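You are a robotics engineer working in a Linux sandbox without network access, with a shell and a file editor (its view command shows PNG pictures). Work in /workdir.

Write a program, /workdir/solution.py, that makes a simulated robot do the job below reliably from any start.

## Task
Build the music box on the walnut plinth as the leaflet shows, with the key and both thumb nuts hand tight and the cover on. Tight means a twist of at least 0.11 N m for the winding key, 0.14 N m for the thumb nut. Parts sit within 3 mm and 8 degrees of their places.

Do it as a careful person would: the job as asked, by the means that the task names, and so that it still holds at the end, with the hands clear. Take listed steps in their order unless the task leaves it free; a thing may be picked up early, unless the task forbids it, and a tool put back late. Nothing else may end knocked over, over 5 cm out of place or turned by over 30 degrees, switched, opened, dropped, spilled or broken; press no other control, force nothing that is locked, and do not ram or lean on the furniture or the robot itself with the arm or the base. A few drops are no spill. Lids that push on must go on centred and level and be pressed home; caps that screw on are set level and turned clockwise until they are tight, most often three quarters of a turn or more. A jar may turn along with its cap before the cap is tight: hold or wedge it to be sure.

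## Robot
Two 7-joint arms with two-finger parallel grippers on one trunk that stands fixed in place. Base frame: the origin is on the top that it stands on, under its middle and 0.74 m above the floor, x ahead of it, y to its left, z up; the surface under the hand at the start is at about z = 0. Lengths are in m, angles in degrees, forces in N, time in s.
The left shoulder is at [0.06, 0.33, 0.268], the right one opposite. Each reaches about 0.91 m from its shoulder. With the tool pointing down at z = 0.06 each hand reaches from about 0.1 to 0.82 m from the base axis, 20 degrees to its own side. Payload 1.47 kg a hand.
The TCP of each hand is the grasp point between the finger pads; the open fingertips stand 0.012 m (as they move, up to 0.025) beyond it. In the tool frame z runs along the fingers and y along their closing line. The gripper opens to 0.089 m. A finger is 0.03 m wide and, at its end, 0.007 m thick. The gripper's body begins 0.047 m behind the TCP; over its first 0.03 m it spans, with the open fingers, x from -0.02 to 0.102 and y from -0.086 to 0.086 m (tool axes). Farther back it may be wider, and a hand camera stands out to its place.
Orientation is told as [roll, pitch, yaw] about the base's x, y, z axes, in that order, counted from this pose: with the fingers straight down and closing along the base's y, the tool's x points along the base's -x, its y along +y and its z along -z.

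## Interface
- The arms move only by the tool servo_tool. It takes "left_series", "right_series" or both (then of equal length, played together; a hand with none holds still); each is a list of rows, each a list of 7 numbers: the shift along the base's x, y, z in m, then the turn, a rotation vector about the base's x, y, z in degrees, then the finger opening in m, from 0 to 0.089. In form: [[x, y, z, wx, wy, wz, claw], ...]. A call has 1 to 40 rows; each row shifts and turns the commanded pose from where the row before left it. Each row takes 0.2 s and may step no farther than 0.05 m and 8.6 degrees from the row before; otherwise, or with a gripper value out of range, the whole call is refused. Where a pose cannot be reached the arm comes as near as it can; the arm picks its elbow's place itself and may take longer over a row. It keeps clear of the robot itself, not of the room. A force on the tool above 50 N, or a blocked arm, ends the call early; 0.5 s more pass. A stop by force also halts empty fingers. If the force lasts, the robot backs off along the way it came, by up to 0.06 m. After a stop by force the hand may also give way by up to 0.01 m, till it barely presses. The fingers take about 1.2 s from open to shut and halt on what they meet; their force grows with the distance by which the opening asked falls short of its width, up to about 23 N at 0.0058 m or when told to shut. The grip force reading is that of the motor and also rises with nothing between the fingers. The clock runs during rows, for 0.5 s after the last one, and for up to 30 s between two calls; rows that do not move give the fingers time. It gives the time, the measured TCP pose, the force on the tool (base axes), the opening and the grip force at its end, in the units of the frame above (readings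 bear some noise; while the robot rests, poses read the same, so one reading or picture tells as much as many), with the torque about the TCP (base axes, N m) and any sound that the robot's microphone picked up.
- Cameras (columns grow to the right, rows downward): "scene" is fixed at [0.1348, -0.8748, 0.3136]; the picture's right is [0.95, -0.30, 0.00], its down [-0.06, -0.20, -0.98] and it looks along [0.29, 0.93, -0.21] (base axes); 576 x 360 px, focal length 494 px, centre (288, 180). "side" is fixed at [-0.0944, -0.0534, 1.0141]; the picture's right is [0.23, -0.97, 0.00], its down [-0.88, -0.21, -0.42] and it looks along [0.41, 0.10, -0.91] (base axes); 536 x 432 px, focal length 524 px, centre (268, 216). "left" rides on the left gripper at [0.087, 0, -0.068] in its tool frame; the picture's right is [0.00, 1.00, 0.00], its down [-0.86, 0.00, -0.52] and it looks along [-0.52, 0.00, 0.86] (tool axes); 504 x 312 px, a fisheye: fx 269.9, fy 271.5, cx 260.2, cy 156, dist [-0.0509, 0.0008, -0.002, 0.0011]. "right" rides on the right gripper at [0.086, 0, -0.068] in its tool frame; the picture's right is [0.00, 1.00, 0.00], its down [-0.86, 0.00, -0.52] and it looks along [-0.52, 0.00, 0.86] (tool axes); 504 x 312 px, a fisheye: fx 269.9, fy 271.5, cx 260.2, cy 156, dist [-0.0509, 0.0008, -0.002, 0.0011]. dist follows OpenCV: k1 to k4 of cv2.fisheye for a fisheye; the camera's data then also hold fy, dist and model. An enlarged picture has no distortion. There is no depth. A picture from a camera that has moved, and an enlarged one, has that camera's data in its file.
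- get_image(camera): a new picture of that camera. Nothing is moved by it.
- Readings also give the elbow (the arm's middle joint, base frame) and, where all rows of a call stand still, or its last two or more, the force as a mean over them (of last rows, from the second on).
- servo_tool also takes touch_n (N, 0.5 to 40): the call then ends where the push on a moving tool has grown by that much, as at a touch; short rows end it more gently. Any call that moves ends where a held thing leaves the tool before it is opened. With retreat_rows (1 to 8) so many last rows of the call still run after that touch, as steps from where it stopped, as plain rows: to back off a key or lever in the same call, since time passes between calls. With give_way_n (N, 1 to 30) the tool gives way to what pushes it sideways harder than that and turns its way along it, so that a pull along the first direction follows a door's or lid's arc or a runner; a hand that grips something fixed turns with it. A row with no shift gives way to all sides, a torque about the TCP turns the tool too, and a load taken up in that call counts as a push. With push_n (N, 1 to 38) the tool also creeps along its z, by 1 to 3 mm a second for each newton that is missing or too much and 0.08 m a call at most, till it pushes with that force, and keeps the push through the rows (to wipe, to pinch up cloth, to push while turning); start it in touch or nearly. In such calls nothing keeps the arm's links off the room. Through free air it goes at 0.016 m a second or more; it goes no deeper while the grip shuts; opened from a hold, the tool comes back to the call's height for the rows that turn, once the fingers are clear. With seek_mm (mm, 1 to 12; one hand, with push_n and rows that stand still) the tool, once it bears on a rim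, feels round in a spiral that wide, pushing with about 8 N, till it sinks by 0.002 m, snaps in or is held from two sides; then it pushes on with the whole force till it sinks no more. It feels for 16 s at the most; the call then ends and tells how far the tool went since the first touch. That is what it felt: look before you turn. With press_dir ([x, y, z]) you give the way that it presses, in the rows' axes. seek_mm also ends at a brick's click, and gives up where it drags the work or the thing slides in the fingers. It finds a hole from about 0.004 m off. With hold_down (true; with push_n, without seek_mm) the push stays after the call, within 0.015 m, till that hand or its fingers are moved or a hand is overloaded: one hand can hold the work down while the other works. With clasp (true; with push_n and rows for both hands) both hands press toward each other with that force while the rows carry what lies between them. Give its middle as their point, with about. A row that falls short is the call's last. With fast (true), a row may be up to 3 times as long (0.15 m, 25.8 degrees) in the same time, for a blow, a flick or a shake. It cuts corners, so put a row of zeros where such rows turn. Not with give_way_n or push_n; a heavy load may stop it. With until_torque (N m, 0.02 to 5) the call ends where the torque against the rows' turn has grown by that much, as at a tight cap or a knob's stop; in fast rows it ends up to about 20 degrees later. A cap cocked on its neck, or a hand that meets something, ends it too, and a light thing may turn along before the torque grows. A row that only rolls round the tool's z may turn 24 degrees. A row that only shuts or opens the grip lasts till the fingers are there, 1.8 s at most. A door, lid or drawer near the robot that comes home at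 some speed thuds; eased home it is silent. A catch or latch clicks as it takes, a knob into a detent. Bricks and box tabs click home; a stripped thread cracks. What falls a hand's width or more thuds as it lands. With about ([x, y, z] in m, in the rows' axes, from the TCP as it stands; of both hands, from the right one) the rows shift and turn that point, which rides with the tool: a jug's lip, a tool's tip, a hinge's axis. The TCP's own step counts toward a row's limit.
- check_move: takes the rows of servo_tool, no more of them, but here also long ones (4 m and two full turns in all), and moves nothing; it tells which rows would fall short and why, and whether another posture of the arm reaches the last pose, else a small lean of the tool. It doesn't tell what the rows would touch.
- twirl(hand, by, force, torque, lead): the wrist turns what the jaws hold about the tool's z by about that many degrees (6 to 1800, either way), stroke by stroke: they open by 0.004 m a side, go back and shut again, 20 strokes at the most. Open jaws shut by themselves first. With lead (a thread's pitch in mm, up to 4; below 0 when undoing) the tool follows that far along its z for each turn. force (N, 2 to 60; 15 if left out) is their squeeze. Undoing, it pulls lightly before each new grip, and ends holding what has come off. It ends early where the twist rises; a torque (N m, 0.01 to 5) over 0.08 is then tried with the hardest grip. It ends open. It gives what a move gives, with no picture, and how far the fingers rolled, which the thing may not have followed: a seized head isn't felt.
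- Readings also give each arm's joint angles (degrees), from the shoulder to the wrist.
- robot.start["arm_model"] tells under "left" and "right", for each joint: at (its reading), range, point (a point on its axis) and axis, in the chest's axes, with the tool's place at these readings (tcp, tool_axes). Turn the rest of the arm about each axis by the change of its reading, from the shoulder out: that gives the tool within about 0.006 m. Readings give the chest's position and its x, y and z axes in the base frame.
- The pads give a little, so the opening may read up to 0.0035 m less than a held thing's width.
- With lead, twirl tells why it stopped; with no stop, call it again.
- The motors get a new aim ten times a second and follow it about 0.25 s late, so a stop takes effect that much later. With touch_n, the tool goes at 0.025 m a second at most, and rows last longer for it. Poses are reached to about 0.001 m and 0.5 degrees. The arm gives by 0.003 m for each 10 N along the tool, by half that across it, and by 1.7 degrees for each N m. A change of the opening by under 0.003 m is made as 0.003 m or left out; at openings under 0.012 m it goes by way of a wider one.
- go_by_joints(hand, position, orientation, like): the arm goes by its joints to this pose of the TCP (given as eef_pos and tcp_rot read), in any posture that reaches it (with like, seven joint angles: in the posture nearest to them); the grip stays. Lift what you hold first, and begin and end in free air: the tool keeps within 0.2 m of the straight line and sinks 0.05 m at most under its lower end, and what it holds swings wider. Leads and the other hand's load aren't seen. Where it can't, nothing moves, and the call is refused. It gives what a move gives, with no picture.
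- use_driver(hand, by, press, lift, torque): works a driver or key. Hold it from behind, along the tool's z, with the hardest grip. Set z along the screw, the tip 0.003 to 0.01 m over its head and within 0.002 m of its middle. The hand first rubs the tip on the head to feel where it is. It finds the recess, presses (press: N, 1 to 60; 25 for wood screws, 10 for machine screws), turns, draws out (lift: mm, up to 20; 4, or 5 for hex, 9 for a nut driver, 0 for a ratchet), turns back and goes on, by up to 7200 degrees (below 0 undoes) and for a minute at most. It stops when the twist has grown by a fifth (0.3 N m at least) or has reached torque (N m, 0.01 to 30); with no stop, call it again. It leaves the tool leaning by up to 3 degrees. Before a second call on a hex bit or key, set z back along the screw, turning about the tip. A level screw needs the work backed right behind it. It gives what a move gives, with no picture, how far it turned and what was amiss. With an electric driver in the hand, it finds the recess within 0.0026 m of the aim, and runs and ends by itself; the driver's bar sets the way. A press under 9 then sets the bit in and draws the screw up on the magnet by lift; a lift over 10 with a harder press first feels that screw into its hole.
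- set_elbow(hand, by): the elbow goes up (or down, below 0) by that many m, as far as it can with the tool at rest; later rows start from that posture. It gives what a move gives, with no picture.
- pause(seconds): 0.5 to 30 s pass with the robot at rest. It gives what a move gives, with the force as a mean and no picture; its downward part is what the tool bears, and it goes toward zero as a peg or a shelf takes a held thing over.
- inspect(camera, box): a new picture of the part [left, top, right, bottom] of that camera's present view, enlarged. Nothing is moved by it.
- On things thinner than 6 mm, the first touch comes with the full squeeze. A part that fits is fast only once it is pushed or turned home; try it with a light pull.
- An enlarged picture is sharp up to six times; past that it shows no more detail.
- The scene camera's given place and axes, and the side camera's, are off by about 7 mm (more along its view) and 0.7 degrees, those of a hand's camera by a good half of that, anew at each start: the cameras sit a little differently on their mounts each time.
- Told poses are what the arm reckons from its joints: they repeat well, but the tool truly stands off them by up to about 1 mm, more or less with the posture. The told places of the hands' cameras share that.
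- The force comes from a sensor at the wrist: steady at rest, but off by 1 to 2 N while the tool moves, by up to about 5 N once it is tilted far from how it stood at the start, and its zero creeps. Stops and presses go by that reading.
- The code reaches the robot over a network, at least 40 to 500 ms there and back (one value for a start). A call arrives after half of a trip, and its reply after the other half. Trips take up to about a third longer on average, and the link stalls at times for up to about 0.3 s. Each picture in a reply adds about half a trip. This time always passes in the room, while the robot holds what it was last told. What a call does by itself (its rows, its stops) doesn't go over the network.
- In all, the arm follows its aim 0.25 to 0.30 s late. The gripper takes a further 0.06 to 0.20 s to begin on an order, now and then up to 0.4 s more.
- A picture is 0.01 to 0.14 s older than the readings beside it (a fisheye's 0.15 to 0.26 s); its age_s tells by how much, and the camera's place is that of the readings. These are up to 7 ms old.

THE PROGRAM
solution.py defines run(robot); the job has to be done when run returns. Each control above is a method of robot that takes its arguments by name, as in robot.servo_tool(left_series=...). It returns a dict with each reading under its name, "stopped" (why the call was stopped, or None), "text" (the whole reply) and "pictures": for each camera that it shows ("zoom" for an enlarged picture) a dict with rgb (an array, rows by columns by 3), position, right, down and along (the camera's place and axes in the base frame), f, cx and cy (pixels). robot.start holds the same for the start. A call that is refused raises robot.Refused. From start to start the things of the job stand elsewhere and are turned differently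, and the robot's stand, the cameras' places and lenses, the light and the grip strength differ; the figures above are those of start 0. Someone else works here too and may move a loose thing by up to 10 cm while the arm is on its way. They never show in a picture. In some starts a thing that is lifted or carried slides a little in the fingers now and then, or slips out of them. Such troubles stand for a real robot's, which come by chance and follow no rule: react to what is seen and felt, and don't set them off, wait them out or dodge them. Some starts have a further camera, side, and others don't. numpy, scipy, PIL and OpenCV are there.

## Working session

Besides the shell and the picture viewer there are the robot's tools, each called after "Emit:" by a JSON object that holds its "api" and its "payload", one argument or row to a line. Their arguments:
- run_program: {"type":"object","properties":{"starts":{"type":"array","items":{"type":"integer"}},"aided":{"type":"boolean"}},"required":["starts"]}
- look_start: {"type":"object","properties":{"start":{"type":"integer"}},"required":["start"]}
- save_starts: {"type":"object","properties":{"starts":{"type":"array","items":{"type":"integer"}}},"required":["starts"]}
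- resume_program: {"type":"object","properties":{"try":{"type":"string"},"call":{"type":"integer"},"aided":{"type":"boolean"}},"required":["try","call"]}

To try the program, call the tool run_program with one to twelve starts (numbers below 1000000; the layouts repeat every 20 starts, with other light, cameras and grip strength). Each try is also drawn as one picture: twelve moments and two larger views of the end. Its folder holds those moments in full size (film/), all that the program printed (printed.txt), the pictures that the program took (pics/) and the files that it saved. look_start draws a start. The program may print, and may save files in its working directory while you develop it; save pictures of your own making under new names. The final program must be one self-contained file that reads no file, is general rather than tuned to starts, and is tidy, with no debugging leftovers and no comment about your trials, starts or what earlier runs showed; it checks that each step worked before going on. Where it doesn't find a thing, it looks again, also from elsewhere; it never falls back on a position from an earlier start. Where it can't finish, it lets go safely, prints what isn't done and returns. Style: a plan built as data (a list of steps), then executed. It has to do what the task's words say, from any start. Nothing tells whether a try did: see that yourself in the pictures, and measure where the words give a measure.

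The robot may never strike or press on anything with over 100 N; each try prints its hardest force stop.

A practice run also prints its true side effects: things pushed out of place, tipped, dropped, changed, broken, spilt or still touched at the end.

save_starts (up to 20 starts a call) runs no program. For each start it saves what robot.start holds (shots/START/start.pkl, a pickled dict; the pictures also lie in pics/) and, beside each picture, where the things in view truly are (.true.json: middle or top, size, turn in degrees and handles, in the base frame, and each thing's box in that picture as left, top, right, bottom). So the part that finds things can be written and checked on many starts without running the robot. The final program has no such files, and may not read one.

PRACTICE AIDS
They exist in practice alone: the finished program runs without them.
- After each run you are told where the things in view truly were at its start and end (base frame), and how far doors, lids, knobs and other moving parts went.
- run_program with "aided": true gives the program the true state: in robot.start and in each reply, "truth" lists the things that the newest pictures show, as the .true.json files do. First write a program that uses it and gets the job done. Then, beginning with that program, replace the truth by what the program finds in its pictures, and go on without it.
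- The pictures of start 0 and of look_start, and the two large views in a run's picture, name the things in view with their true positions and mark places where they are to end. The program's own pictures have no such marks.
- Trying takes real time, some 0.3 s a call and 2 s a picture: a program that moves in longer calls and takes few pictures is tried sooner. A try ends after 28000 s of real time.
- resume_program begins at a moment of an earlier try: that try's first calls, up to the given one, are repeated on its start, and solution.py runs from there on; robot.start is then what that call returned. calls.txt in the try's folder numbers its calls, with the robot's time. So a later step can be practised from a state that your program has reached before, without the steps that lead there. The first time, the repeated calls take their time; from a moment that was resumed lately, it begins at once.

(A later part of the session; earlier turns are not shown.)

Emit:
{"api": "run_program", "payload": {
  "starts": [20,21,22,23,24,25,26,27,28,29],
  "aided": true
}}

```text
start 20: the program crashed; ended at 7 s after 1 calls; force stops 0; side effects: none; picture: runs/015_start20/film.png
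truly, at the start (base frame, m): walnut plinth middle [0.321, -0.014, 0.03], turned -104.0 degrees; bedplate middle [0.403, 0.207, 0.025], turned 14.0 degrees; spring barrel middle [0.218, 0.292, 0.013], turned 134.0 degrees; pinned cylinder middle [0.323, -0.225, 0.024], turned -90.0 degrees; fan governor middle [0.21, 0.36, 0.017], turned 83.0 degrees; steel comb middle [0.324, -0.328, 0.021], turned -90.0 degrees; clear cover middle [0.417, -0.278, 0.047], turned 89.0 degrees; winding key middle [0.25, 0.158, 0.013], turned -56.0 degrees; thumb nut middle [0.277, -0.226, 0.017], turned 29.0 degrees; thumb nut middle [0.26, -0.31, 0.017], turned -90.0 degrees; music box leaflet middle [0.608, -0.069, 0.133], turned -88.0 degrees; movement board middle [0.325, 0.22, 0.009], turned -90.0 degrees; cover board middle [0.345, -0.27, 0.016], turned -90.0 degrees; pen pot middle [0.65, 0.48, 0.049], turned -70.0 degrees
truly, at the end (base frame, m): walnut plinth middle [0.321, -0.014, 0.03], turned -104.0 degrees; bedplate middle [0.403, 0.207, 0.025], turned 14.0 degrees; spring barrel middle [0.218, 0.292, 0.013], turned 134.0 degrees; pinned cylinder middle [0.323, -0.225, 0.024], turned -90.0 degrees; fan governor middle [0.21, 0.36, 0.017], turned 83.0 degrees; steel comb middle [0.324, -0.328, 0.021], turned -90.0 degrees; clear cover middle [0.417, -0.278, 0.047], turned 89.0 degrees; winding key middle [0.25, 0.158, 0.013], turned -56.0 degrees; thumb nut middle [0.277, -0.226, 0.017], turned 29.0 degrees; thumb nut middle [0.26, -0.31, 0.017], turned -90.0 degrees; movement board middle [0.325, 0.22, 0.009], turned -90.0 degrees; cover board middle [0.345, -0.27, 0.016], turned -90.0 degrees; music box leaflet middle [0.608, -0.069, 0.133], turned -88.0 degrees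; pen pot middle [0.65, 0.48, 0.049], turned -70.0 degrees
[   1    6.9     4] go_by r    -> [ 299.7 -359.6  299.9] [0.0, -0.2, 20.1] F [0.1, 0.2, 0.6] Tz 0.0 w 88.7 q [-10 -48   2 144   2  84 151] room 122 
[   1    6.9     4] NOWAY (0.27, 0) the left camera cannot get a view
Traceback (most recent call last):
  File "solution.py", line 1163, in run
    tag='cal'; calibrate(L,T['plinth'])
               ~~~~~~~~~^^^^^^^^^^^^^^^
  File "solution.py", line 906, in calibrate
    view = view_from_elsewhere(hand, plinth.middle, 0.12, earlier, (lean, 0), distance)
  File "solution.py", line 881, in view_from_elsewhere
    raise NoWay(f'the {hand.name} camera cannot get a view')
<run_path>.NoWay: the left camera cannot get a view

start 21: the program ran to its end; ended at 101 s after 69 calls; force stops 0; side effects: none; picture: runs/015_start21/film.png
truly, at the start (base frame, m): walnut plinth middle [0.327, -0.018, 0.03], turned -85.0 degrees; bedplate middle [0.401, 0.222, 0.032], turned -108.0 degrees; spring barrel middle [0.201, 0.302, 0.008], turned -165.0 degrees; pinned cylinder middle [0.288, -0.214, 0.019], turned 27.0 degrees; fan governor middle [0.286, 0.302, 0.025], turned -127.0 degrees; steel comb middle [0.328, -0.31, 0.021], turned -86.0 degrees; clear cover middle [0.407, -0.247, 0.047], turned -86.0 degrees; winding key middle [0.311, 0.158, 0.013], turned 10.0 degrees; thumb nut middle [0.227, -0.158, 0.017], turned -93.0 degrees; thumb nut middle [0.281, -0.3, 0.017], turned -32.0 degrees; movement board middle [0.331, 0.236, 0.009], turned -90.0 degrees; music box leaflet middle [0.596, -0.073, 0.133], turned -86.0 degrees; cover board middle [0.345, -0.251, 0.016], turned -86.0 degrees; pen pot middle [0.65, 0.48, 0.049], turned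 -70.0 degrees
truly, at the end (base frame, m): walnut plinth middle [0.327, -0.018, 0.03], turned -85.0 degrees; bedplate middle [0.401, 0.222, 0.032], turned -108.0 degrees; spring barrel middle [0.201, 0.302, 0.008], turned -165.0 degrees; pinned cylinder middle [0.288, -0.214, 0.019], turned 27.0 degrees; fan governor middle [0.286, 0.302, 0.025], turned -127.0 degrees; steel comb middle [0.328, -0.31, 0.021], turned -86.0 degrees; clear cover middle [0.407, -0.247, 0.047], turned -86.0 degrees; winding key middle [0.311, 0.158, 0.013], turned 10.0 degrees; thumb nut middle [0.227, -0.158, 0.017], turned -93.0 degrees; thumb nut middle [0.281, -0.3, 0.017], turned -32.0 degrees; cover board middle [0.345, -0.251, 0.016], turned -86.0 degrees; movement board middle [0.331, 0.236, 0.009], turned -90.0 degrees
2, 0.2, 0.1] Tz 0.0 w 88.7 q [ 52 -22   0 150 -13  34  32] room 181 
[  43   66.6    51] FIT 8 plinth [329.14 -19.59  -0.06] [ -0.23  -0.17 -84.88] moved [ 2.61 -2.38  0.8 ] [ 0.23  0.11 -0.88] score 0.72
[  44   70.3    54] go_by r    -> [280.4   9.5 194.2] [-0.2, -0.1, -29.8] F [0.3, 0.1, -0.2] Tz 0.0 w 88.7 q [ 61 -10  -4 133  -1  57 -92] room 164 
[  46   71.5    55] FIT 9 plinth [326.83 -14.29  -0.43] [ -0.98   0.84 -84.77] moved [0.75 2.4  0.42] [ 1.17  0.95 -0.76] score 0.64
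[  46   71.5    55] MOUNT [-0.95 -1.   -0.11] [-0.43 -0.38  0.24] [326.77 -17.45   0.2 ] [ -0.21   0.15 -85.23] [1.92 2.4  3.54]
[  47   73.9    57] go_by r    -> [332.1 -20.7  95.8] [-0.3, -0.1, -30.0] F [0.2, 0.1, -0.2] Tz 0.01 w 88.7 q [  57    2   -8  139    0   40 -102] room 154 
[  49   75.0    59] FIT 10 plinth [326.54 -16.8    0.06] [ -0.05  -0.18 -85.32] moved [-0.33  0.82 -0.15] [-0.31 -0.19 -0.09] score 0.52
[  49   75.0    59] MOUNT [-1.67 -0.32  0.02] [-0.3  -0.23  0.08] [326.75 -17.38   0.08] [ -0.2    0.09 -85.05] [2.05 2.35 4.28 1.73]
[  50   79.2    61] go_by r    -> [311.9 -26.2  93.9] [0.0, 10.2, -150.1] F [0.6, -0.2, 0.2] Tz 0.01 w 88.7 q [ 51  -6   0 152  -9  25  29] room 149 
[  52   80.3    63] FIT 11 plinth [327.05 -17.52   0.25] [ -0.43  -0.01 -85.02] moved [ 0.41 -0.08  0.17] [-0.12  0.21  0.03] score 0.60
[  52   80.3    63] MOUNT [-1.99 -0.01 -0.07] [-0.26 -0.17 -0.04] [326.78 -17.46   0.29] [ -0.23   0.07 -84.9 ] [2.05 2.11 4.64 1.39 1.4 ]
[  53   83.6    65] go_by r    -> [326.9 -22.4  96.6] [0.1, -9.9, 89.9] F [0.4, 0.0, 0.0] Tz 0.01 w 88.7 q [ 43  -3   4 147  14  30 125] room 152 
[  55   84.7    66] FIT 12 plinth [326.88 -17.35   0.04] [ -0.05   0.07 -85.01] moved [ 0.01  0.1  -0.25] [ 0.02 -0.18 -0.1 ] score 0.58
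[  55   84.7    66] MOUNT [-1.97 -0.   -0.07] [-0.25 -0.17  0.03] [326.79 -17.45   0.23] [ -0.21   0.07 -84.99] [2.05 2.19 4.67 1.37 1.63 1.26]
[  56   87.5    68] go_by r    -> [ 152.9 -111.4  258.2] [0.1, 29.8, 119.8] F [0.0, 0.4, 0.2] Tz -0.01 w 88.7 q [ 80 -28   4 138 -16  94 146] room 74 
[  59   91.0    71] go_by r    -> [ 417.3 -121.3  257.6] [0.0, 29.9, 60.1] F [0.3, 1.0, 0.3] Tz 0.04 w 88.7 q [ 37  11   0  98 -11  99 158] room 167 
[  62   94.2    74] go_by r    -> [ 428.7 -364.5  257.4] [0.2, 30.0, 30.1] F [0.9, 0.5, -0.3] Tz 0.01 w 88.7 q [ 19   2 -16 110 -12  96 155] room 163 
[  65   98.7    78] go_by r    -> [ 228.8 -363.3  257.9] [-0.3, 29.8, 29.9] F [0.4, 0.6, 0.1] Tz 0.05 w 88.7 q [  4 -39   2 145 -11 101 156] room 70

start 22: the program crashed; ended at 7 s after 1 calls; force stops 0; side effects: none; picture: runs/015_start22/film.png
truly, at the start (base frame, m): walnut plinth middle [0.258, -0.053, 0.03], turned -88.0 degrees; bedplate middle [0.324, 0.141, 0.032], turned -105.0 degrees; spring barrel middle [0.198, 0.303, 0.008], turned 8.0 degrees; pinned cylinder middle [0.234, -0.226, 0.019], turned 154.0 degrees; fan governor middle [0.099, 0.175, 0.017], turned 24.0 degrees; steel comb middle [0.276, -0.391, 0.021], turned -93.0 degrees; clear cover middle [0.362, -0.338, 0.047], turned -93.0 degrees; winding key middle [0.243, 0.085, 0.013], turned 97.0 degrees; thumb nut middle [0.353, -0.187, 0.009], turned -146.0 degrees; thumb nut middle [0.213, -0.37, 0.017], turned -93.0 degrees; music box leaflet middle [0.539, -0.037, 0.133], turned -91.0 degrees; cover board middle [0.3, -0.335, 0.016], turned -93.0 degrees; movement board middle [0.275, 0.17, 0.009], turned -90.0 degrees
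truly, at the end (base frame, m): walnut plinth middle [0.258, -0.053, 0.03], turned -88.0 degrees; bedplate middle [0.324, 0.141, 0.032], turned -105.0 degrees; spring barrel middle [0.198, 0.303, 0.008], turned 8.0 degrees; pinned cylinder middle [0.234, -0.226, 0.019], turned 154.0 degrees; fan governor middle [0.099, 0.175, 0.017], turned 24.0 degrees; steel comb middle [0.276, -0.391, 0.021], turned -93.0 degrees; clear cover middle [0.362, -0.338, 0.047], turned -93.0 degrees; winding key middle [0.243, 0.085, 0.013], turned 97.0 degrees; thumb nut middle [0.353, -0.187, 0.009], turned -146.0 degrees; thumb nut middle [0.213, -0.37, 0.017], turned -93.0 degrees; cover board middle [0.3, -0.335, 0.016], turned -93.0 degrees; music box leaflet middle [0.539, -0.037, 0.133], turned -91.0 degrees; movement board middle [0.275, 0.17, 0.009], turned -90.0 degrees
[   1    6.5     4] go_by r    -> [ 300.  -360.4  299.5] [0.0, -0.2, 20.1] F [0.1, 0.0, -0.1] Tz 0.0 w 88.8 q [ -6 -48  -1 144   0  84 153] room 122 
[   1    6.5     4] NOWAY (0.27, 0) the left camera cannot get a view
Traceback (most recent call last):
  File "solution.py", line 1163, in run
    tag='cal'; calibrate(L,T['plinth'])
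               ~~~~~~~~~^^^^^^^^^^^^^^^
  File "solution.py", line 906, in calibrate
    view = view_from_elsewhere(hand, plinth.middle, 0.12, earlier, (lean, 0), distance)
  File "solution.py", line 881, in view_from_elsewhere
    raise NoWay(f'the {hand.name} camera cannot get a view')
<run_path>.NoWay: the left camera cannot get a view

start 23: the program ran to its end; ended at 98 s after 69 calls; force stops 0; side effects: none; picture: runs/015_start23/film.png
truly, at the start (base frame, m): walnut plinth middle [0.201, -0.119, 0.03], turned -98.0 degrees; bedplate middle [0.271, 0.087, 0.032], turned 113.0 degrees; spring barrel middle [0.189, 0.234, 0.012], turned -68.0 degrees; pinned cylinder middle [0.224, -0.3, 0.019], turned 107.0 degrees; fan governor middle [0.04, 0.098, 0.017], turned 75.0 degrees; steel comb middle [0.229, -0.432, 0.021], turned -95.0 degrees; clear cover middle [0.375, -0.463, 0.044], turned 17.0 degrees; winding key middle [0.177, 0.054, 0.019], turned -90.0 degrees; thumb nut middle [0.279, -0.318, 0.017], turned -67.0 degrees; thumb nut middle [0.18, -0.405, 0.017], turned -40.0 degrees; music box leaflet middle [0.505, -0.146, 0.133], turned -90.0 degrees; cover board middle [0.255, -0.376, 0.016], turned -95.0 degrees; movement board middle [0.225, 0.12, 0.009], turned -90.0 degrees; tape measure middle [0.55, -0.62, 0.033], turned -65.0 degrees
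truly, at the end (base frame, m): walnut plinth middle [0.201, -0.119, 0.03], turned -98.0 degrees; bedplate middle [0.271, 0.087, 0.032], turned 113.0 degrees; spring barrel middle [0.189, 0.234, 0.012], turned -68.0 degrees; pinned cylinder middle [0.224, -0.3, 0.019], turned 107.0 degrees; fan governor middle [0.04, 0.098, 0.017], turned 75.0 degrees; steel comb middle [0.229, -0.432, 0.021], turned -95.0 degrees; clear cover middle [0.375, -0.463, 0.044], turned 17.0 degrees; winding key middle [0.177, 0.054, 0.019], turned -90.0 degrees; thumb nut middle [0.279, -0.318, 0.017], turned -67.0 degrees; thumb nut middle [0.18, -0.405, 0.017], turned -40.0 degrees; cover board middle [0.255, -0.376, 0.016], turned -95.0 degrees; pen pot middle [0.55, 0.38, 0.049], turned -70.0 degrees; movement board middle [0.225, 0.12, 0.009], turned -90.0 degrees; music box leaflet middle [0.505, -0.146, 0.133], turned -90.0 degrees
  52] FIT 8 plinth [ 203.98 -121.41   -4.45] [  0.14  -0.05 -97.59] moved [ 3.27 -2.15 -4.52] [-0.1  -0.15  0.24] score 0.65
[  44   64.5    53] go_by r    -> [ 147.6 -119.1  194.2] [-0.1, -0.2, 0.2] F [-0.1, -0.4, -0.1] Tz -0.01 w 88.7 q [  68  -51    0  162    0   69 -112] room 82 
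[  46   65.7    55] FIT 9 plinth [ 205.27 -117.87   -3.16] [ -0.07   0.02 -97.63] moved [ 4.68  1.33 -3.23] [-0.01  0.05  0.2 ] score 0.69
[  46   65.7    55] MOUNT [-1.01 -1.48 -4.7 ] [ 0.17 -0.11 -0.03] [ 200.88 -119.43   -0.18] [ -0.1    0.02 -97.59] [1.7  0.54 1.41]
[  47   67.8    56] go_by r    -> [ 207.2 -119.7   96. ] [-0.2, 0.1, -0.1] F [-0.4, -0.1, 0.0] Tz -0.01 w 88.7 q [  56  -31   -1  169    0   42 -124] room 96 
[  49   69.0    58] FIT 10 plinth [ 200.83 -119.32   -0.17] [ -0.07  -0.08 -97.64] moved [-0.06  0.17  0.01] [-0.1  -0.03 -0.05] score 0.62
[  49   69.0    58] MOUNT [-1.22 -1.43 -4.65] [ 0.18 -0.07 -0.04] [ 200.87 -119.42   -0.22] [ -0.1    0.01 -97.57] [1.74 0.65 1.4  0.48]
[  50   75.4    62] go_by r    -> [ 192.5 -104.5   93.9] [-0.1, 9.9, 120.0] F [-0.1, -0.1, -0.3] Tz 0.0 w 88.7 q [ 62 -24   4 164  -9  46 132] room 111 
[  52   76.5    63] FIT 11 plinth [ 201.03 -119.13   -0.22] [ -0.27  -0.04 -97.5 ] moved [0.25 0.3  0.  ] [-0.03  0.17  0.07] score 0.65
[  52   76.5    63] MOUNT [-0.82 -1.56 -4.39] [ 0.19 -0.14  0.03] [ 200.86 -119.31   -0.52] [ -0.11   0.   -97.64] [1.68 0.53 1.61 0.81 0.91]
[  53   80.5    66] go_by r    -> [ 203.2 -114.9   95.5] [-0.1, -10.0, -119.9] F [-0.1, -0.1, 0.0] Tz 0.0 w 88.7 q [ 56 -21   1 160   0  51  -3] room 109 
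[  55   81.6    67] FIT 12 plinth [ 201.1  -118.86   -0.56] [ -0.1    0.14 -97.68] moved [ 0.22  0.38 -0.03] [ 0.14 -0.04 -0.04] score 0.64
[  55   81.6    67] MOUNT [-0.87 -1.64 -4.01] [ 0.2  -0.13  0.05] [ 200.89 -119.22   -0.91] [ -0.12   0.01 -97.67] [2.12 0.47 1.71 0.7  0.88 1.55]
[  56   85.2    70] go_by r    -> [ 186.7 -169.9  257.6] [0.1, 30.2, -60.2] F [-0.2, 0.1, 0.1] Tz -0.01 w 88.7 q [  18  -61   -1  160   28   89 -105] room 61 
[  59   88.4    72] go_by r    -> [ 400.2 -183.4  257.5] [-0.1, 29.8, -90.1] F [-0.1, 0.1, 0.0] Tz -0.01 w 88.7 q [  8 -25  -1 141  33  64 -97] room 163 
[  62   91.9    75] go_by r    -> [ 416.6 -409.7  257.5] [-0.2, 30.1, -60.2] F [0.0, -0.2, 0.1] Tz -0.01 w 88.7 q [ -20   -2   -4  114   17   93 -147] room 169 
[  65   96.5    80] go_by r    -> [ 216.4 -409.1  257.8] [0.2, 29.8, -59.9] F [-0.2, 0.2, -0.1] Tz -0.02 w 88.7 q [ -28  -37  -10  144    6  100 -155] room 79

start 24: the program crashed; ended at 7 s after 1 calls; force stops 0; side effects: none; picture: runs/015_start24/film.png
truly, at the start (base frame, m): walnut plinth middle [0.327, -0.033, 0.03], turned -93.0 degrees; bedplate middle [0.373, 0.22, 0.032], turned -90.0 degrees; spring barrel middle [0.246, 0.335, 0.012], turned 91.0 degrees; pinned cylinder middle [0.323, -0.225, 0.024], turned -90.0 degrees; fan governor middle [0.189, 0.236, 0.017], turned 85.0 degrees; steel comb middle [0.324, -0.328, 0.021], turned -90.0 degrees; clear cover middle [0.469, -0.329, 0.046], turned -26.0 degrees; winding key middle [0.295, 0.104, 0.005], turned -32.0 degrees; thumb nut middle [0.392, -0.202, 0.017], turned -155.0 degrees; thumb nut middle [0.26, -0.31, 0.017], turned -90.0 degrees; music box leaflet middle [0.587, 0.108, 0.133], turned -86.0 degrees; cover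 board middle [0.345, -0.27, 0.016], turned -90.0 degrees; movement board middle [0.325, 0.22, 0.009], turned -90.0 degrees; pen pot middle [0.65, 0.48, 0.049], turned -70.0 degrees
truly, at the end (base frame, m): walnut plinth middle [0.327, -0.033, 0.03], turned -93.0 degrees; bedplate middle [0.373, 0.22, 0.032], turned -90.0 degrees; spring barrel middle [0.246, 0.335, 0.012], turned 91.0 degrees; pinned cylinder middle [0.323, -0.225, 0.024], turned -90.0 degrees; fan governor middle [0.189, 0.236, 0.017], turned 85.0 degrees; steel comb middle [0.324, -0.328, 0.021], turned -90.0 degrees; clear cover middle [0.469, -0.329, 0.046], turned -26.0 degrees; winding key middle [0.295, 0.104, 0.005], turned -32.0 degrees; thumb nut middle [0.392, -0.202, 0.017], turned -155.0 degrees; thumb nut middle [0.26, -0.31, 0.017], turned -90.0 degrees; music box leaflet middle [0.587, 0.108, 0.133], turned -86.0 degrees; movement board middle [0.325, 0.22, 0.009], turned -90.0 degrees; cover board middle [0.345, -0.27, 0.016], turned -90.0 degrees; pen pot middle [0.65, 0.48, 0.049], turned -70.0 degrees
[   1    6.6     4] go_by r    -> [ 300.  -360.   300.2] [-0.1, 0.0, 19.9] F [0.0, -0.4, -0.2] Tz 0.0 w 88.8 q [ -6 -48   0 144   0  84 153] room 122 
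[   1    6.6     4] NOWAY (0.27, 0) the left camera cannot get a view
Traceback (most recent call last):
  File "solution.py", line 1163, in run
    tag='cal'; calibrate(L,T['plinth'])
               ~~~~~~~~~^^^^^^^^^^^^^^^
  File "solution.py", line 906, in calibrate
    view = view_from_elsewhere(hand, plinth.middle, 0.12, earlier, (lean, 0), distance)
  File "solution.py", line 881, in view_from_elsewhere
    raise NoWay(f'the {hand.name} camera cannot get a view')
<run_path>.NoWay: the left camera cannot get a view

start 25: the program ran to its end; ended at 107 s after 69 calls; force stops 0; side effects: none; picture: runs/015_start25/film.png
truly, at the start (base frame, m): walnut plinth middle [0.302, -0.113, 0.03], turned -110.0 degrees; bedplate middle [0.382, 0.136, 0.032], turned -82.0 degrees; spring barrel middle [0.298, 0.175, 0.016], turned 49.0 degrees; pinned cylinder middle [0.28, -0.275, 0.019], turned 18.0 degrees; fan governor middle [0.168, 0.247, 0.017], turned -101.0 degrees; steel comb middle [0.324, -0.428, 0.021], turned -90.0 degrees; clear cover middle [0.407, -0.371, 0.047], turned -90.0 degrees; winding key middle [0.261, 0.064, 0.013], turned 67.0 degrees; thumb nut middle [0.268, -0.364, 0.017], turned -54.0 degrees; thumb nut middle [0.281, -0.423, 0.017], turned 116.0 degrees; music box leaflet middle [0.601, -0.077, 0.133], turned -93.0 degrees; movement board middle [0.335, 0.129, 0.009], turned -82.0 degrees; cover board middle [0.345, -0.371, 0.016], turned -90.0 degrees; pen pot middle [0.65, 0.38, 0.049], turned -70.0 degrees
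truly, at the end (base frame, m): walnut plinth middle [0.302, -0.113, 0.03], turned -110.0 degrees; bedplate middle [0.382, 0.136, 0.032], turned -82.0 degrees; spring barrel middle [0.298, 0.175, 0.016], turned 49.0 degrees; pinned cylinder middle [0.28, -0.275, 0.019], turned 18.0 degrees; fan governor middle [0.168, 0.247, 0.017], turned -101.0 degrees; steel comb middle [0.324, -0.428, 0.021], turned -90.0 degrees; clear cover middle [0.407, -0.371, 0.047], turned -90.0 degrees; winding key middle [0.261, 0.064, 0.013], turned 67.0 degrees; thumb nut middle [0.268, -0.364, 0.017], turned -54.0 degrees; thumb nut middle [0.281, -0.423, 0.017], turned 116.0 degrees; cover board middle [0.345, -0.371, 0.016], turned -90.0 degrees; movement board middle [0.335, 0.129, 0.009], turned -82.0 degrees; pen pot middle [0.65, 0.38, 0.049], turned -70.0 degrees
room 117 
[  43   70.5    56] FIT 8 plinth [ 299.64 -111.55    5.28] [  -0.25   -0.37 -109.76] moved [-2.39  2.04  4.98] [-0.17  0.35 -0.05] score 0.69
[  44   74.2    58] go_by r    -> [256.2 -86.8 195. ] [0.1, -0.1, -30.0] F [0.4, 0.2, 0.2] Tz 0.0 w 88.8 q [ 51 -29   0 150   0  59 -99] room 152 
[  46   75.3    59] FIT 9 plinth [ 299.79 -113.92    5.31] [  -0.18    0.13 -109.79] moved [-2.35 -0.57  5.02] [ 0.28  0.12 -0.08] score 0.68
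[  46   75.3    59] MOUNT [ 3.1  -1.81  5.86] [ 0.12 -0.2   0.23] [ 301.86 -112.64   -1.14] [  -0.07    0.02 -110.06] [2.19 1.57 1.55]
[  47   77.5    61] go_by r    -> [ 305.5 -117.8   94.6] [0.1, -0.1, -60.1] F [0.1, 0.3, 0.3] Tz 0.0 w 88.8 q [ 42 -15  -1 157   0  38 -79] room 155 
[  49   78.7    62] FIT 10 plinth [ 301.83 -112.7    -1.28] [   0.1    -0.17 -110.05] moved [-0.08  0.07 -0.14] [-0.24 -0.09  0.01] score 0.56
[  49   78.7    63] MOUNT [ 3.23 -1.58  5.78] [ 0.16 -0.23  0.28] [ 301.85 -112.65   -1.08] [  -0.06   -0.01 -110.11] [2.09 1.42 1.94 1.05]
[  50   82.9    65] go_by r    -> [ 284.5 -112.9   92.7] [0.2, 10.0, 179.7] F [-0.4, 0.1, 0.1] Tz 0.0 w 88.8 q [ 44 -21   3 165 -13  30  58] room 117 
[  52   84.1    67] FIT 11 plinth [ 302.03 -112.9    -1.06] [  -0.12   -0.07 -110.01] moved [ 0.22 -0.23  0.02] [-0.03  0.08  0.1 ] score 0.63
[  52   84.1    67] MOUNT [ 2.97 -1.27  5.57] [ 0.2  -0.17  0.18] [ 301.84 -112.74   -0.82] [  -0.06   -0.02 -109.98] [2.18 1.33 2.25 0.97 1.07]
[  53   87.4    69] go_by r    -> [ 299.  -117.1   95.3] [0.0, -10.1, 59.9] F [-0.7, -0.5, -0.1] Tz -0.01 w 88.8 q [ 38 -21   3 166  10  26 153] room 112 
[  55   88.6    70] FIT 12 plinth [ 301.91 -112.72   -0.75] [  -0.3     0.01 -109.93] moved [ 0.19 -0.04  0.06] [0.1  0.21 0.05] score 0.58
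[  55   88.6    70] MOUNT [ 3.07 -1.28  5.55] [ 0.2  -0.19  0.14] [ 301.85 -112.74   -0.79] [  -0.09   -0.01 -109.94] [2.27 1.33 2.14 1.07 1.09 0.98]
[  56   91.6    72] go_by r    -> [ 153.6 -110.8  258.1] [0.1, 29.9, 120.1] F [-0.1, 1.0, -0.4] Tz -0.02 w 88.8 q [ 80 -28   4 138 -16  94 145] room 75 
[  59   95.9    75] go_by r    -> [ 415.5 -120.5  257.7] [0.0, 29.9, 60.0] F [1.1, 0.7, -0.2] Tz -0.05 w 88.8 q [ 38  11   0  98 -11  99 158] room 167 
[  62   99.5    78] go_by r    -> [ 427.8 -363.2  257.9] [0.1, 30.0, 29.9] F [1.4, 0.6, -0.1] Tz -0.01 w 88.8 q [ 19   2 -16 110 -12  96 155] room 163 
[  65  105.0    84] go_by r    -> [ 229.7 -363.5  258.1] [0.1, 29.9, 30.1] F [1.3, 0.5, 0.1] Tz -0.02 w 88.8 q [  4 -38   2 145 -11 101 156] room 71

start 26: the program ran to its end; ended at 92 s after 70 calls; force stops 0; side effects: none; picture: runs/015_start26/film.png
truly, at the start (base frame, m): walnut plinth middle [0.27, -0.11, 0.03], turned -87.0 degrees; bedplate middle [0.279, 0.125, 0.023], turned -11.0 degrees; spring barrel middle [0.226, 0.264, 0.008], turned 108.0 degrees; pinned cylinder middle [0.35, -0.323, 0.019], turned -122.0 degrees; fan governor middle [0.169, 0.233, 0.017], turned -86.0 degrees; steel comb middle [0.274, -0.428, 0.021], turned -90.0 degrees; clear cover middle [0.396, -0.462, 0.045], turned -14.0 degrees; winding key middle [0.182, 0.022, 0.012], turned 38.0 degrees; thumb nut middle [0.248, -0.28, 0.017], turned 102.0 degrees; thumb nut middle [0.21, -0.41, 0.017], turned -90.0 degrees; music box leaflet middle [0.547, -0.14, 0.133], turned -93.0 degrees; movement board middle [0.275, 0.12, 0.009], turned -90.0 degrees; cover board middle [0.295, -0.37, 0.016], turned -90.0 degrees; tape measure middle [0.6, -0.62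, 0.033], turned -65.0 degrees; pen pot middle [0.6, 0.38, 0.049], turned -70.0 degrees
truly, at the end (base frame, m): walnut plinth middle [0.27, -0.11, 0.03], turned -87.0 degrees; bedplate middle [0.279, 0.125, 0.023], turned -11.0 degrees; spring barrel middle [0.226, 0.264, 0.008], turned 108.0 degrees; pinned cylinder middle [0.35, -0.323, 0.019], turned -122.0 degrees; fan governor middle [0.169, 0.233, 0.017], turned -86.0 degrees; steel comb middle [0.274, -0.428, 0.021], turned -90.0 degrees; clear cover middle [0.396, -0.462, 0.045], turned -14.0 degrees; winding key middle [0.182, 0.022, 0.012], turned 38.0 degrees; thumb nut middle [0.248, -0.28, 0.017], turned 102.0 degrees; thumb nut middle [0.21, -0.41, 0.017], turned -90.0 degrees; cover board middle [0.295, -0.37, 0.016], turned -90.0 degrees; movement board middle [0.275, 0.12, 0.009], turned -90.0 degrees; pen pot middle [0.6, 0.38, 0.049], turned -70.0 degrees; music box leaflet middle [0.547, -0.14, 0.133], turned -93.0 degrees
 45 -22] room 102 
[  44   60.1    50] FIT 8 plinth [ 273.96 -107.51   -3.78] [  0.27   0.77 -86.88] moved [ 3.53  1.71 -3.8 ] [ 0.77 -0.17 -0.07] score 0.69
[  45   63.2    52] go_by r    -> [ 217.3 -109.5  194.6] [0.1, -0.1, -0.1] F [0.3, -0.1, 0.0] Tz 0.01 w 88.8 q [  55  -40    0  156    0   63 -125] room 129 
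[  47   64.3    53] FIT 9 plinth [ 269.29 -108.07   -4.27] [ -0.59   0.1  -87.01] moved [-0.69  1.54 -4.28] [ 0.06  0.65 -0.19] score 0.66
[  47   64.3    53] MOUNT [-1.38  2.71 -3.37] [-0.18 -0.05  1.43] [ 271.02 -109.23    0.71] [ -0.1    0.38 -88.39] [6.79 2.9  3.54]
[  48   66.1    54] go_by r    -> [ 276.3 -112.8   96.6] [-0.1, 0.1, -30.2] F [0.0, 0.0, 0.1] Tz 0.0 w 88.8 q [  45  -19    0  160    0   39 -105] room 142 
[  50   67.2    55] FIT 10 plinth [ 271.79 -109.66    0.6 ] [  0.09   0.9  -88.22] moved [ 0.68 -0.73 -0.11] [ 0.52 -0.17  0.17] score 0.56
[  50   67.2    55] MOUNT [-1.34  1.99 -3.75] [-0.34 -0.05  1.14] [ 271.13 -109.36    0.95] [ -0.02   0.45 -88.09] [7.64 1.72 3.31 2.78]
[  51   72.3    59] go_by r    -> [ 256.4 -100.9   94.9] [0.2, 10.0, 149.9] F [0.2, 0.3, -0.3] Tz 0.0 w 88.8 q [ 54 -20   0 162 -16  38  97] room 133 
[  53   73.3    60] FIT 11 plinth [ 270.3  -109.79    0.08] [ -0.07  -0.49 -88.03] moved [-0.83  0.08 -0.87] [-0.94  0.02  0.06] score 0.66
[  53   73.3    60] MOUNT [-1.82  1.75 -4.09] [-0.39  0.05  0.68] [ 270.98 -109.54    0.93] [  0.02   0.29 -87.63] [10.1   1.62  2.4   1.99  5.85]
[  54   75.1    61] go_by r    -> [ 271.4 -114.7   97.3] [0.2, -10.0, 89.8] F [-0.7, 0.2, -0.1] Tz -0.02 w 88.8 q [ 51 -25 -10 167   6  31 126] room 108 
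[  56   76.2    62] FIT 12 plinth [ 271.28 -108.4     1.78] [  0.01   1.53 -87.9 ] moved [0.32 0.45 0.83] [ 1.24  0.05 -0.27] score 0.47
[  56   76.2    62] MOUNT [-1.61  2.04 -4.65] [-0.37 -0.    0.87] [ 270.97 -109.45    1.72] [  0.01   0.47 -87.84] [8.81 1.62 3.55 1.55 7.75 9.03]
[  57   78.8    64] go_by r    -> [ 152.9 -111.   258. ] [-0.3, 29.8, 120.1] F [0.9, 0.8, 0.8] Tz -0.07 w 88.8 q [ 80 -28   4 139 -16  94 146] room 72 
[  60   82.7    67] go_by r    -> [ 416.4 -120.5  257.8] [-0.1, 30.0, 60.0] F [1.5, 1.0, 1.5] Tz -0.06 w 88.8 q [ 38  11  -1  98 -11  99 158] room 167 
[  63   86.4    70] go_by r    -> [ 429.4 -362.2  257.9] [0.1, 30.0, 30.4] F [1.5, 1.0, 1.6] Tz 0.0 w 88.8 q [  6   2  -3 110 -13  96 155] room 165 
[  66   90.8    75] go_by r    -> [ 229.3 -362.2  257.8] [0.0, 29.9, 29.9] F [1.7, 0.7, 1.4] Tz -0.02 w 88.8 q [  4 -38   2 145 -11 101 156] room 71

start 27: the program ran to its end; ended at 97 s after 69 calls; force stops 0; side effects: none; picture: runs/015_start27/film.png
truly, at the start (base frame, m): walnut plinth middle [0.3, -0.07, 0.03], turned -90.0 degrees; bedplate middle [0.345, 0.174, 0.032], turned 100.0 degrees; spring barrel middle [0.222, 0.214, 0.016], turned -52.0 degrees; pinned cylinder middle [0.338, -0.186, 0.011], turned 178.0 degrees; fan governor middle [0.264, 0.289, 0.017], turned -117.0 degrees; steel comb middle [0.324, -0.378, 0.021], turned -90.0 degrees; clear cover middle [0.407, -0.32, 0.047], turned -90.0 degrees; winding key middle [0.331, 0.067, 0.013], turned 67.0 degrees; thumb nut middle [0.247, -0.229, 0.017], turned 90.0 degrees; thumb nut middle [0.26, -0.36, 0.017], turned -90.0 degrees; movement board middle [0.308, 0.16, 0.009], turned -86.0 degrees; music box leaflet middle [0.595, 0.0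, 0.133], turned -92.0 degrees; cover board middle [0.345, -0.32, 0.016], turned -90.0 degrees
truly, at the end (base frame, m): walnut plinth middle [0.3, -0.07, 0.03], turned -90.0 degrees; bedplate middle [0.345, 0.174, 0.032], turned 100.0 degrees; spring barrel middle [0.222, 0.214, 0.016], turned -52.0 degrees; pinned cylinder middle [0.338, -0.186, 0.011], turned 178.0 degrees; fan governor middle [0.264, 0.289, 0.017], turned -117.0 degrees; steel comb middle [0.324, -0.378, 0.021], turned -90.0 degrees; clear cover middle [0.407, -0.32, 0.047], turned -90.0 degrees; winding key middle [0.331, 0.067, 0.013], turned 67.0 degrees; thumb nut middle [0.247, -0.229, 0.017], turned 90.0 degrees; thumb nut middle [0.26, -0.36, 0.017], turned -90.0 degrees; cover board middle [0.345, -0.32, 0.016], turned -90.0 degrees; movement board middle [0.308, 0.16, 0.009], turned -86.0 degrees; pen pot middle [0.65, 0.43, 0.049], turned -70.0 degrees
.3, -0.4] Tz -0.01 w 88.8 q [ 49 -36   2 160  -9  39  26] room 144 
[  43   63.5    51] FIT 8 plinth [295.19 -76.28   4.54] [ -0.03  -0.46 -89.9 ] moved [-4.72 -6.19  4.06] [-0.43  0.03  0.12] score 0.76
[  44   66.9    53] go_by r    -> [253.4 -43.3 194.8] [-0.2, 0.0, -29.8] F [0.1, 0.1, 0.0] Tz 0.0 w 88.8 q [ 56 -22   0 144   0  58 -94] room 146 
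[  46   68.0    54] FIT 9 plinth [305.25 -70.65   6.51] [ -0.41   0.15 -89.92] moved [ 5.55 -0.9   6.02] [0.18 0.41 0.1 ] score 0.63
[  46   68.0    55] MOUNT [-1.08 -4.14  2.47] [ 0.66 -0.34  0.38] [299.61 -70.46   0.55] [ -0.22   0.3  -90.39] [4.24 2.56 4.72]
[  47   69.9    56] go_by r    -> [305.2 -74.   96.3] [-0.3, 0.2, -29.9] F [-0.3, 0.4, 0.0] Tz 0.0 w 88.8 q [  47   -9    0  151    0   38 -104] room 154 
[  49   71.0    57] FIT 10 plinth [300.05 -70.52   0.88] [ -0.4    0.3  -90.35] moved [ 0.54 -0.06  0.33] [-0.    0.18  0.03] score 0.57
[  49   71.0    57] MOUNT [-1.51 -4.86  2.61] [ 0.54 -0.26  0.33] [299.67 -70.51   0.49] [ -0.21   0.3  -90.29] [5.   2.79 4.15 1.23]
[  50   74.7    60] go_by r    -> [284.4 -79.3  94.7] [-0.2, 10.0, -150.1] F [-0.2, -0.5, -0.1] Tz 0.01 w 88.8 q [ 47 -18   2 163  -6  25  24] room 127 
[  52   75.8    61] FIT 11 plinth [299.08 -70.73   0.49] [  0.34  -0.02 -90.27] moved [-0.89 -0.04  0.01] [-0.32 -0.55  0.02] score 0.64
[  52   75.8    61] MOUNT [-1.21 -5.58  2.77] [ 0.42 -0.32  0.21] [299.58 -70.52   0.25] [ -0.16   0.25 -90.2 ] [6.24 2.58 4.18 1.39 3.28]
[  53   78.8    63] go_by r    -> [299.5 -75.4  96.5] [0.1, -10.1, 89.9] F [-0.2, 0.0, 0.0] Tz -0.01 w 88.8 q [ 41 -14   3 158  16  30 121] room 152 
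[  55   79.9    64] FIT 12 plinth [299.43 -71.04   0.37] [ -0.07  -0.31 -90.18] moved [-0.2  -0.21  0.12] [-0.55 -0.09  0.02] score 0.62
[  55   79.9    64] MOUNT [-1.38 -5.89  3.03] [ 0.36 -0.28  0.12] [299.58 -70.58  -0.01] [ -0.15   0.16 -90.11] [7.37 2.33 4.02 1.   2.77 3.61]
[  56   82.6    67] go_by r    -> [ 153.  -110.9  258.2] [-0.3, 29.7, 119.8] F [0.8, 0.9, 0.5] Tz -0.09 w 88.8 q [ 80 -28   4 139 -16  94 146] room 73 
[  59   86.5    69] go_by r    -> [ 415.8 -120.5  257.7] [0.0, 30.0, 59.9] F [0.6, 1.6, 0.9] Tz 0.02 w 88.8 q [ 38  11  -1  98 -11  99 158] room 168 
[  62   90.3    72] go_by r    -> [ 429.2 -361.7  257.9] [0.0, 30.1, 30.2] F [0.4, 1.1, 1.1] Tz 0.05 w 88.8 q [  7   2  -3 109 -13  96 155] room 165 
[  65   95.5    78] go_by r    -> [ 230.  -363.1  257.7] [0.0, 30.1, 30.1] F [0.3, 1.3, 1.0] Tz 0.08 w 88.8 q [  4 -38   2 145 -11 101 156] room 71

start 28: the program ran to its end; ended at 107 s after 69 calls; force stops 0; side effects: none; picture: runs/015_start28/film.png
truly, at the start (base frame, m): walnut plinth middle [0.307, -0.017, 0.03], turned -88.0 degrees; bedplate middle [0.389, 0.21, 0.032], turned -70.0 degrees; spring barrel middle [0.194, 0.268, 0.008], turned -34.0 degrees; pinned cylinder middle [0.282, -0.166, 0.019], turned 135.0 degrees; fan governor middle [0.248, 0.281, 0.025], turned -88.0 degrees; steel comb middle [0.324, -0.328, 0.021], turned -90.0 degrees; clear cover middle [0.441, -0.338, 0.047], turned 171.0 degrees; winding key middle [0.274, 0.115, 0.011], turned 37.0 degrees; thumb nut middle [0.264, -0.24, 0.017], turned 83.0 degrees; thumb nut middle [0.26, -0.31, 0.017], turned -90.0 degrees; music box leaflet middle [0.601, 0.019, 0.133], turned -87.0 degrees; movement board middle [0.325, 0.22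, 0.009], turned -90.0 degrees; cover board middle [0.345, -0.27, 0.016], turned -90.0 degrees
truly, at the end (base frame, m): walnut plinth middle [0.307, -0.017, 0.03], turned -88.0 degrees; bedplate middle [0.389, 0.21, 0.032], turned -70.0 degrees; spring barrel middle [0.194, 0.268, 0.008], turned -34.0 degrees; pinned cylinder middle [0.282, -0.166, 0.019], turned 135.0 degrees; fan governor middle [0.248, 0.281, 0.025], turned -88.0 degrees; steel comb middle [0.324, -0.328, 0.021], turned -90.0 degrees; clear cover middle [0.441, -0.338, 0.047], turned 171.0 degrees; winding key middle [0.274, 0.115, 0.011], turned 37.0 degrees; thumb nut middle [0.264, -0.24, 0.017], turned 83.0 degrees; thumb nut middle [0.26, -0.31, 0.017], turned -90.0 degrees; cover board middle [0.345, -0.27, 0.016], turned -90.0 degrees; movement board middle [0.325, 0.22, 0.009], turned -90.0 degrees
] F [0.1, -0.1, -0.1] Tz 0.02 w 88.8 q [ 54 -25   1 152 -14  36  35] room 182 
[  43   68.2    54] FIT 8 plinth [308.83 -14.27   7.46] [ -0.02  -0.38 -87.58] moved [1.34 2.9  7.31] [-0.36 -0.04  0.41] score 0.79
[  44   72.1    56] go_by r    -> [261.2   9.4 194.5] [0.0, 0.0, -29.8] F [0.3, -0.3, 0.1] Tz 0.0 w 88.8 q [ 60 -12  -1 136   0  56 -91] room 156 
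[  46   73.3    58] FIT 9 plinth [300.96 -14.47   6.34] [ -0.97   0.87 -87.39] moved [-5.98  2.04  6.19] [0.85 0.97 0.61] score 0.65
[  46   73.3    58] MOUNT [ 3.88 -0.31  7.77] [-0.38 -0.56  0.45] [306.81 -16.41   0.14] [ -0.19   0.1  -88.18] [2.06 2.22 3.64]
[  47   76.0    60] go_by r    -> [312.7 -19.7  95.9] [-0.1, 0.1, -30.0] F [-0.1, -0.1, -0.1] Tz 0.0 w 88.8 q [ 56   0  -5 142   0  39 -99] room 154 
[  49   77.2    61] FIT 10 plinth [306.48 -16.04   0.27] [ -0.21  -0.02 -88.26] moved [-0.33  0.43  0.13] [-0.12  0.01 -0.08] score 0.52
[  49   77.2    62] MOUNT [ 3.65 -0.01  7.92] [-0.32 -0.52  0.42] [306.78 -16.35   0.08] [ -0.2    0.08 -88.14] [2.17 2.35 3.81 1.5 ]
[  50   81.4    64] go_by r    -> [291.9 -25.3  93.6] [0.0, 10.1, -150.1] F [0.3, 0.0, -0.2] Tz 0.01 w 88.8 q [ 48  -8   6 154  -8  25  31] room 149 
[  52   82.6    66] FIT 11 plinth [307.03 -16.54  -0.06] [ -0.46  -0.16 -88.09] moved [ 0.38 -0.05 -0.14] [-0.25  0.25  0.05] score 0.68
[  52   82.6    66] MOUNT [3.29 0.38 7.74] [-0.26 -0.44  0.24] [306.8  -16.44   0.27] [ -0.22   0.04 -87.95] [2.25 2.01 4.22 1.58 1.43]
[  53   86.2    68] go_by r    -> [307.  -21.4  96.5] [-0.1, -9.9, 90.1] F [0.2, -0.2, 0.3] Tz 0.01 w 88.8 q [ 43  -5   7 149  15  29 127] room 152 
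[  55   87.3    70] FIT 12 plinth [306.65 -16.57   0.06] [ -0.13   0.12 -88.02] moved [-0.19 -0.17 -0.21] [ 0.08 -0.09 -0.07] score 0.62
[  55   87.3    70] MOUNT [3.13 0.51 7.74] [-0.23 -0.41  0.23] [306.77 -16.47   0.25] [ -0.21   0.04 -87.95] [2.51 1.9  4.33 1.55 1.32 1.16]
[  56   90.3    72] go_by r    -> [ 153.2 -110.9  257.7] [0.1, 29.8, 120.0] F [0.0, -0.3, -0.3] Tz 0.02 w 88.8 q [ 80 -28   4 138 -16  94 146] room 74 
[  59   94.7    75] go_by r    -> [ 416.5 -120.5  257.5] [0.2, 29.9, 60.1] F [-0.1, -0.3, 0.0] Tz 0.0 w 88.8 q [ 38  11  -1  98 -11  99 158] room 167 
[  62   99.0    79] go_by r    -> [ 429.6 -361.9  257.9] [-0.1, 30.1, 29.9] F [-0.3, -0.4, 0.1] Tz -0.01 w 88.8 q [  8   2  -5 109 -13  96 156] room 164 
[  65  104.6    84] go_by r    -> [ 229.8 -363.1  257.6] [0.2, 29.8, 30.2] F [0.1, -0.6, 0.3] Tz -0.05 w 88.8 q [  4 -38   2 145 -11 101 156] room 70

start 29: the program ran to its end; ended at 113 s after 69 calls; force stops 0; side effects: none; picture: runs/015_start29/film.png
truly, at the start (base frame, m): walnut plinth middle [0.281, -0.051, 0.03], turned -112.0 degrees; bedplate middle [0.327, 0.153, 0.032], turned -77.0 degrees; spring barrel middle [0.174, 0.284, 0.013], turned 67.0 degrees; pinned cylinder middle [0.323, -0.247, 0.019], turned 41.0 degrees; fan governor middle [0.226, 0.177, 0.025], turned -86.0 degrees; steel comb middle [0.274, -0.378, 0.021], turned -90.0 degrees; clear cover middle [0.421, -0.395, 0.043], turned -101.0 degrees; winding key middle [0.189, 0.118, 0.013], turned 15.0 degrees; thumb nut middle [0.219, -0.316, 0.017], turned 14.0 degrees; thumb nut middle [0.21, -0.36, 0.017], turned -90.0 degrees; music box leaflet middle [0.56, -0.07, 0.133], turned -90.0 degrees; movement board middle [0.274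, 0.18, 0.009], turned -86.0 degrees; cover board middle [0.295, -0.32, 0.016], turned -90.0 degrees
truly, at the end (base frame, m): walnut plinth middle [0.281, -0.051, 0.03], turned -112.0 degrees; bedplate middle [0.327, 0.153, 0.032], turned -77.0 degrees; spring barrel middle [0.174, 0.284, 0.013], turned 67.0 degrees; pinned cylinder middle [0.323, -0.247, 0.019], turned 41.0 degrees; fan governor middle [0.226, 0.177, 0.025], turned -86.0 degrees; steel comb middle [0.274, -0.378, 0.021], turned -90.0 degrees; clear cover middle [0.421, -0.395, 0.043], turned -101.0 degrees; winding key middle [0.189, 0.118, 0.013], turned 15.0 degrees; thumb nut middle [0.219, -0.316, 0.017], turned 14.0 degrees; thumb nut middle [0.21, -0.36, 0.017], turned -90.0 degrees; cover board middle [0.295, -0.32, 0.016], turned -90.0 degrees; movement board middle [0.274, 0.18, 0.009], turned -86.0 degrees; pen pot middle [0.6, 0.43, 0.049], turned -70.0 degrees
 q [ 54 -35   2 159 -12  39  34] room 148 
[  43   74.5    57] FIT 8 plinth [280.77 -52.18   3.11] [  -0.35   -0.5  -112.15] moved [ 0.3  -0.18  2.99] [-0.26  0.55 -0.18] score 0.70
[  44   78.5    59] go_by r    -> [234.2 -25.6 195. ] [0.2, 0.1, -30.1] F [0.1, 0.4, 0.0] Tz 0.01 w 88.9 q [ 60 -21   0 144   0  57 -90] room 128 
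[  46   79.7    61] FIT 9 plinth [281.2  -50.27   3.29] [  -0.1     0.26 -112.22] moved [0.45 1.39 3.17] [ 0.35  0.04 -0.25] score 0.63
[  46   79.7    61] MOUNT [ 0.71 -0.7   3.1 ] [ 0.15 -0.28  0.13] [281.25 -51.1   -0.08] [  -0.07    0.06 -112.39] [1.06 1.6  1.71]
[  47   82.0    62] go_by r    -> [286.8 -54.2  96.1] [0.1, 0.2, -30.2] F [0.1, 0.3, 0.0] Tz 0.01 w 88.9 q [  50   -8    0  150    0   38 -100] room 154 
[  49   83.3    64] FIT 10 plinth [281.4  -50.18  -0.17] [   0.11    0.16 -112.34] moved [ 0.03  0.9  -0.08] [ 0.03 -0.21  0.04] score 0.58
[  49   83.3    64] MOUNT [-0.8  -0.22  3.29] [ 0.26  0.03 -0.39] [281.28 -51.03  -0.29] [  -0.04    0.06 -111.8 ] [1.68 1.52 2.35 1.37]
[  50   87.5    66] go_by r    -> [266.5 -59.9  94.2] [0.0, 9.8, -149.9] F [0.3, 0.2, -0.2] Tz 0.0 w 88.9 q [ 52 -16   2 162  -8  26  30] room 133 
[  52   88.7    68] FIT 11 plinth [281.51 -50.88  -0.63] [   0.01    0.08 -111.86] moved [ 0.2   0.15 -0.34] [ 0.01 -0.05 -0.07] score 0.63
[  52   88.7    68] MOUNT [-0.76  0.02  3.2 ] [ 0.3   0.02 -0.36] [281.34 -51.01  -0.29] [  -0.03    0.06 -111.84] [1.66 1.69 2.49 1.46 1.64]
[  53   92.1    70] go_by r    -> [281.5 -55.8  95.8] [0.3, -10.1, 89.6] F [-0.1, 0.5, 0.1] Tz 0.01 w 88.9 q [ 46 -13   3 158  16  29 126] room 152 
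[  55   93.4    72] FIT 12 plinth [281.69 -50.84  -0.55] [  -0.      0.07 -111.83] moved [ 0.33  0.17 -0.26] [-0.01 -0.03  0.01] score 0.61
[  55   93.4    72] MOUNT [-0.48 -0.03  3.27] [ 0.31 -0.03 -0.27] [281.41 -50.97  -0.44] [  -0.03    0.05 -111.94] [1.59 1.77 2.68 1.87 1.44 1.42]
[  56   96.5    74] go_by r    -> [ 153.3 -111.4  257.4] [-0.2, 29.9, 120.0] F [0.0, -0.7, -0.3] Tz 0.01 w 88.9 q [ 80 -28   4 139 -16  94 146] room 74 
[  59  100.9    77] go_by r    -> [ 416.  -120.1  257.4] [0.0, 30.1, 60.0] F [-0.4, -0.2, 0.4] Tz 0.01 w 88.9 q [ 38  11  -1  98 -11  99 158] room 167 
[  62  104.5    80] go_by r    -> [ 427.9 -363.7  258.4] [0.1, 30.2, 30.1] F [-0.2, 0.2, 0.3] Tz 0.02 w 88.9 q [ 10   2  -6 110 -13  96 155] room 164 
[  65  110.3    85] go_by r    -> [ 229.1 -363.5  257.9] [0.1, 30.2, 30.2] F [-0.4, 0.2, 0.3] Tz 0.03 w 88.9 q [  4 -38   2 145 -11 101 156] room 70
```

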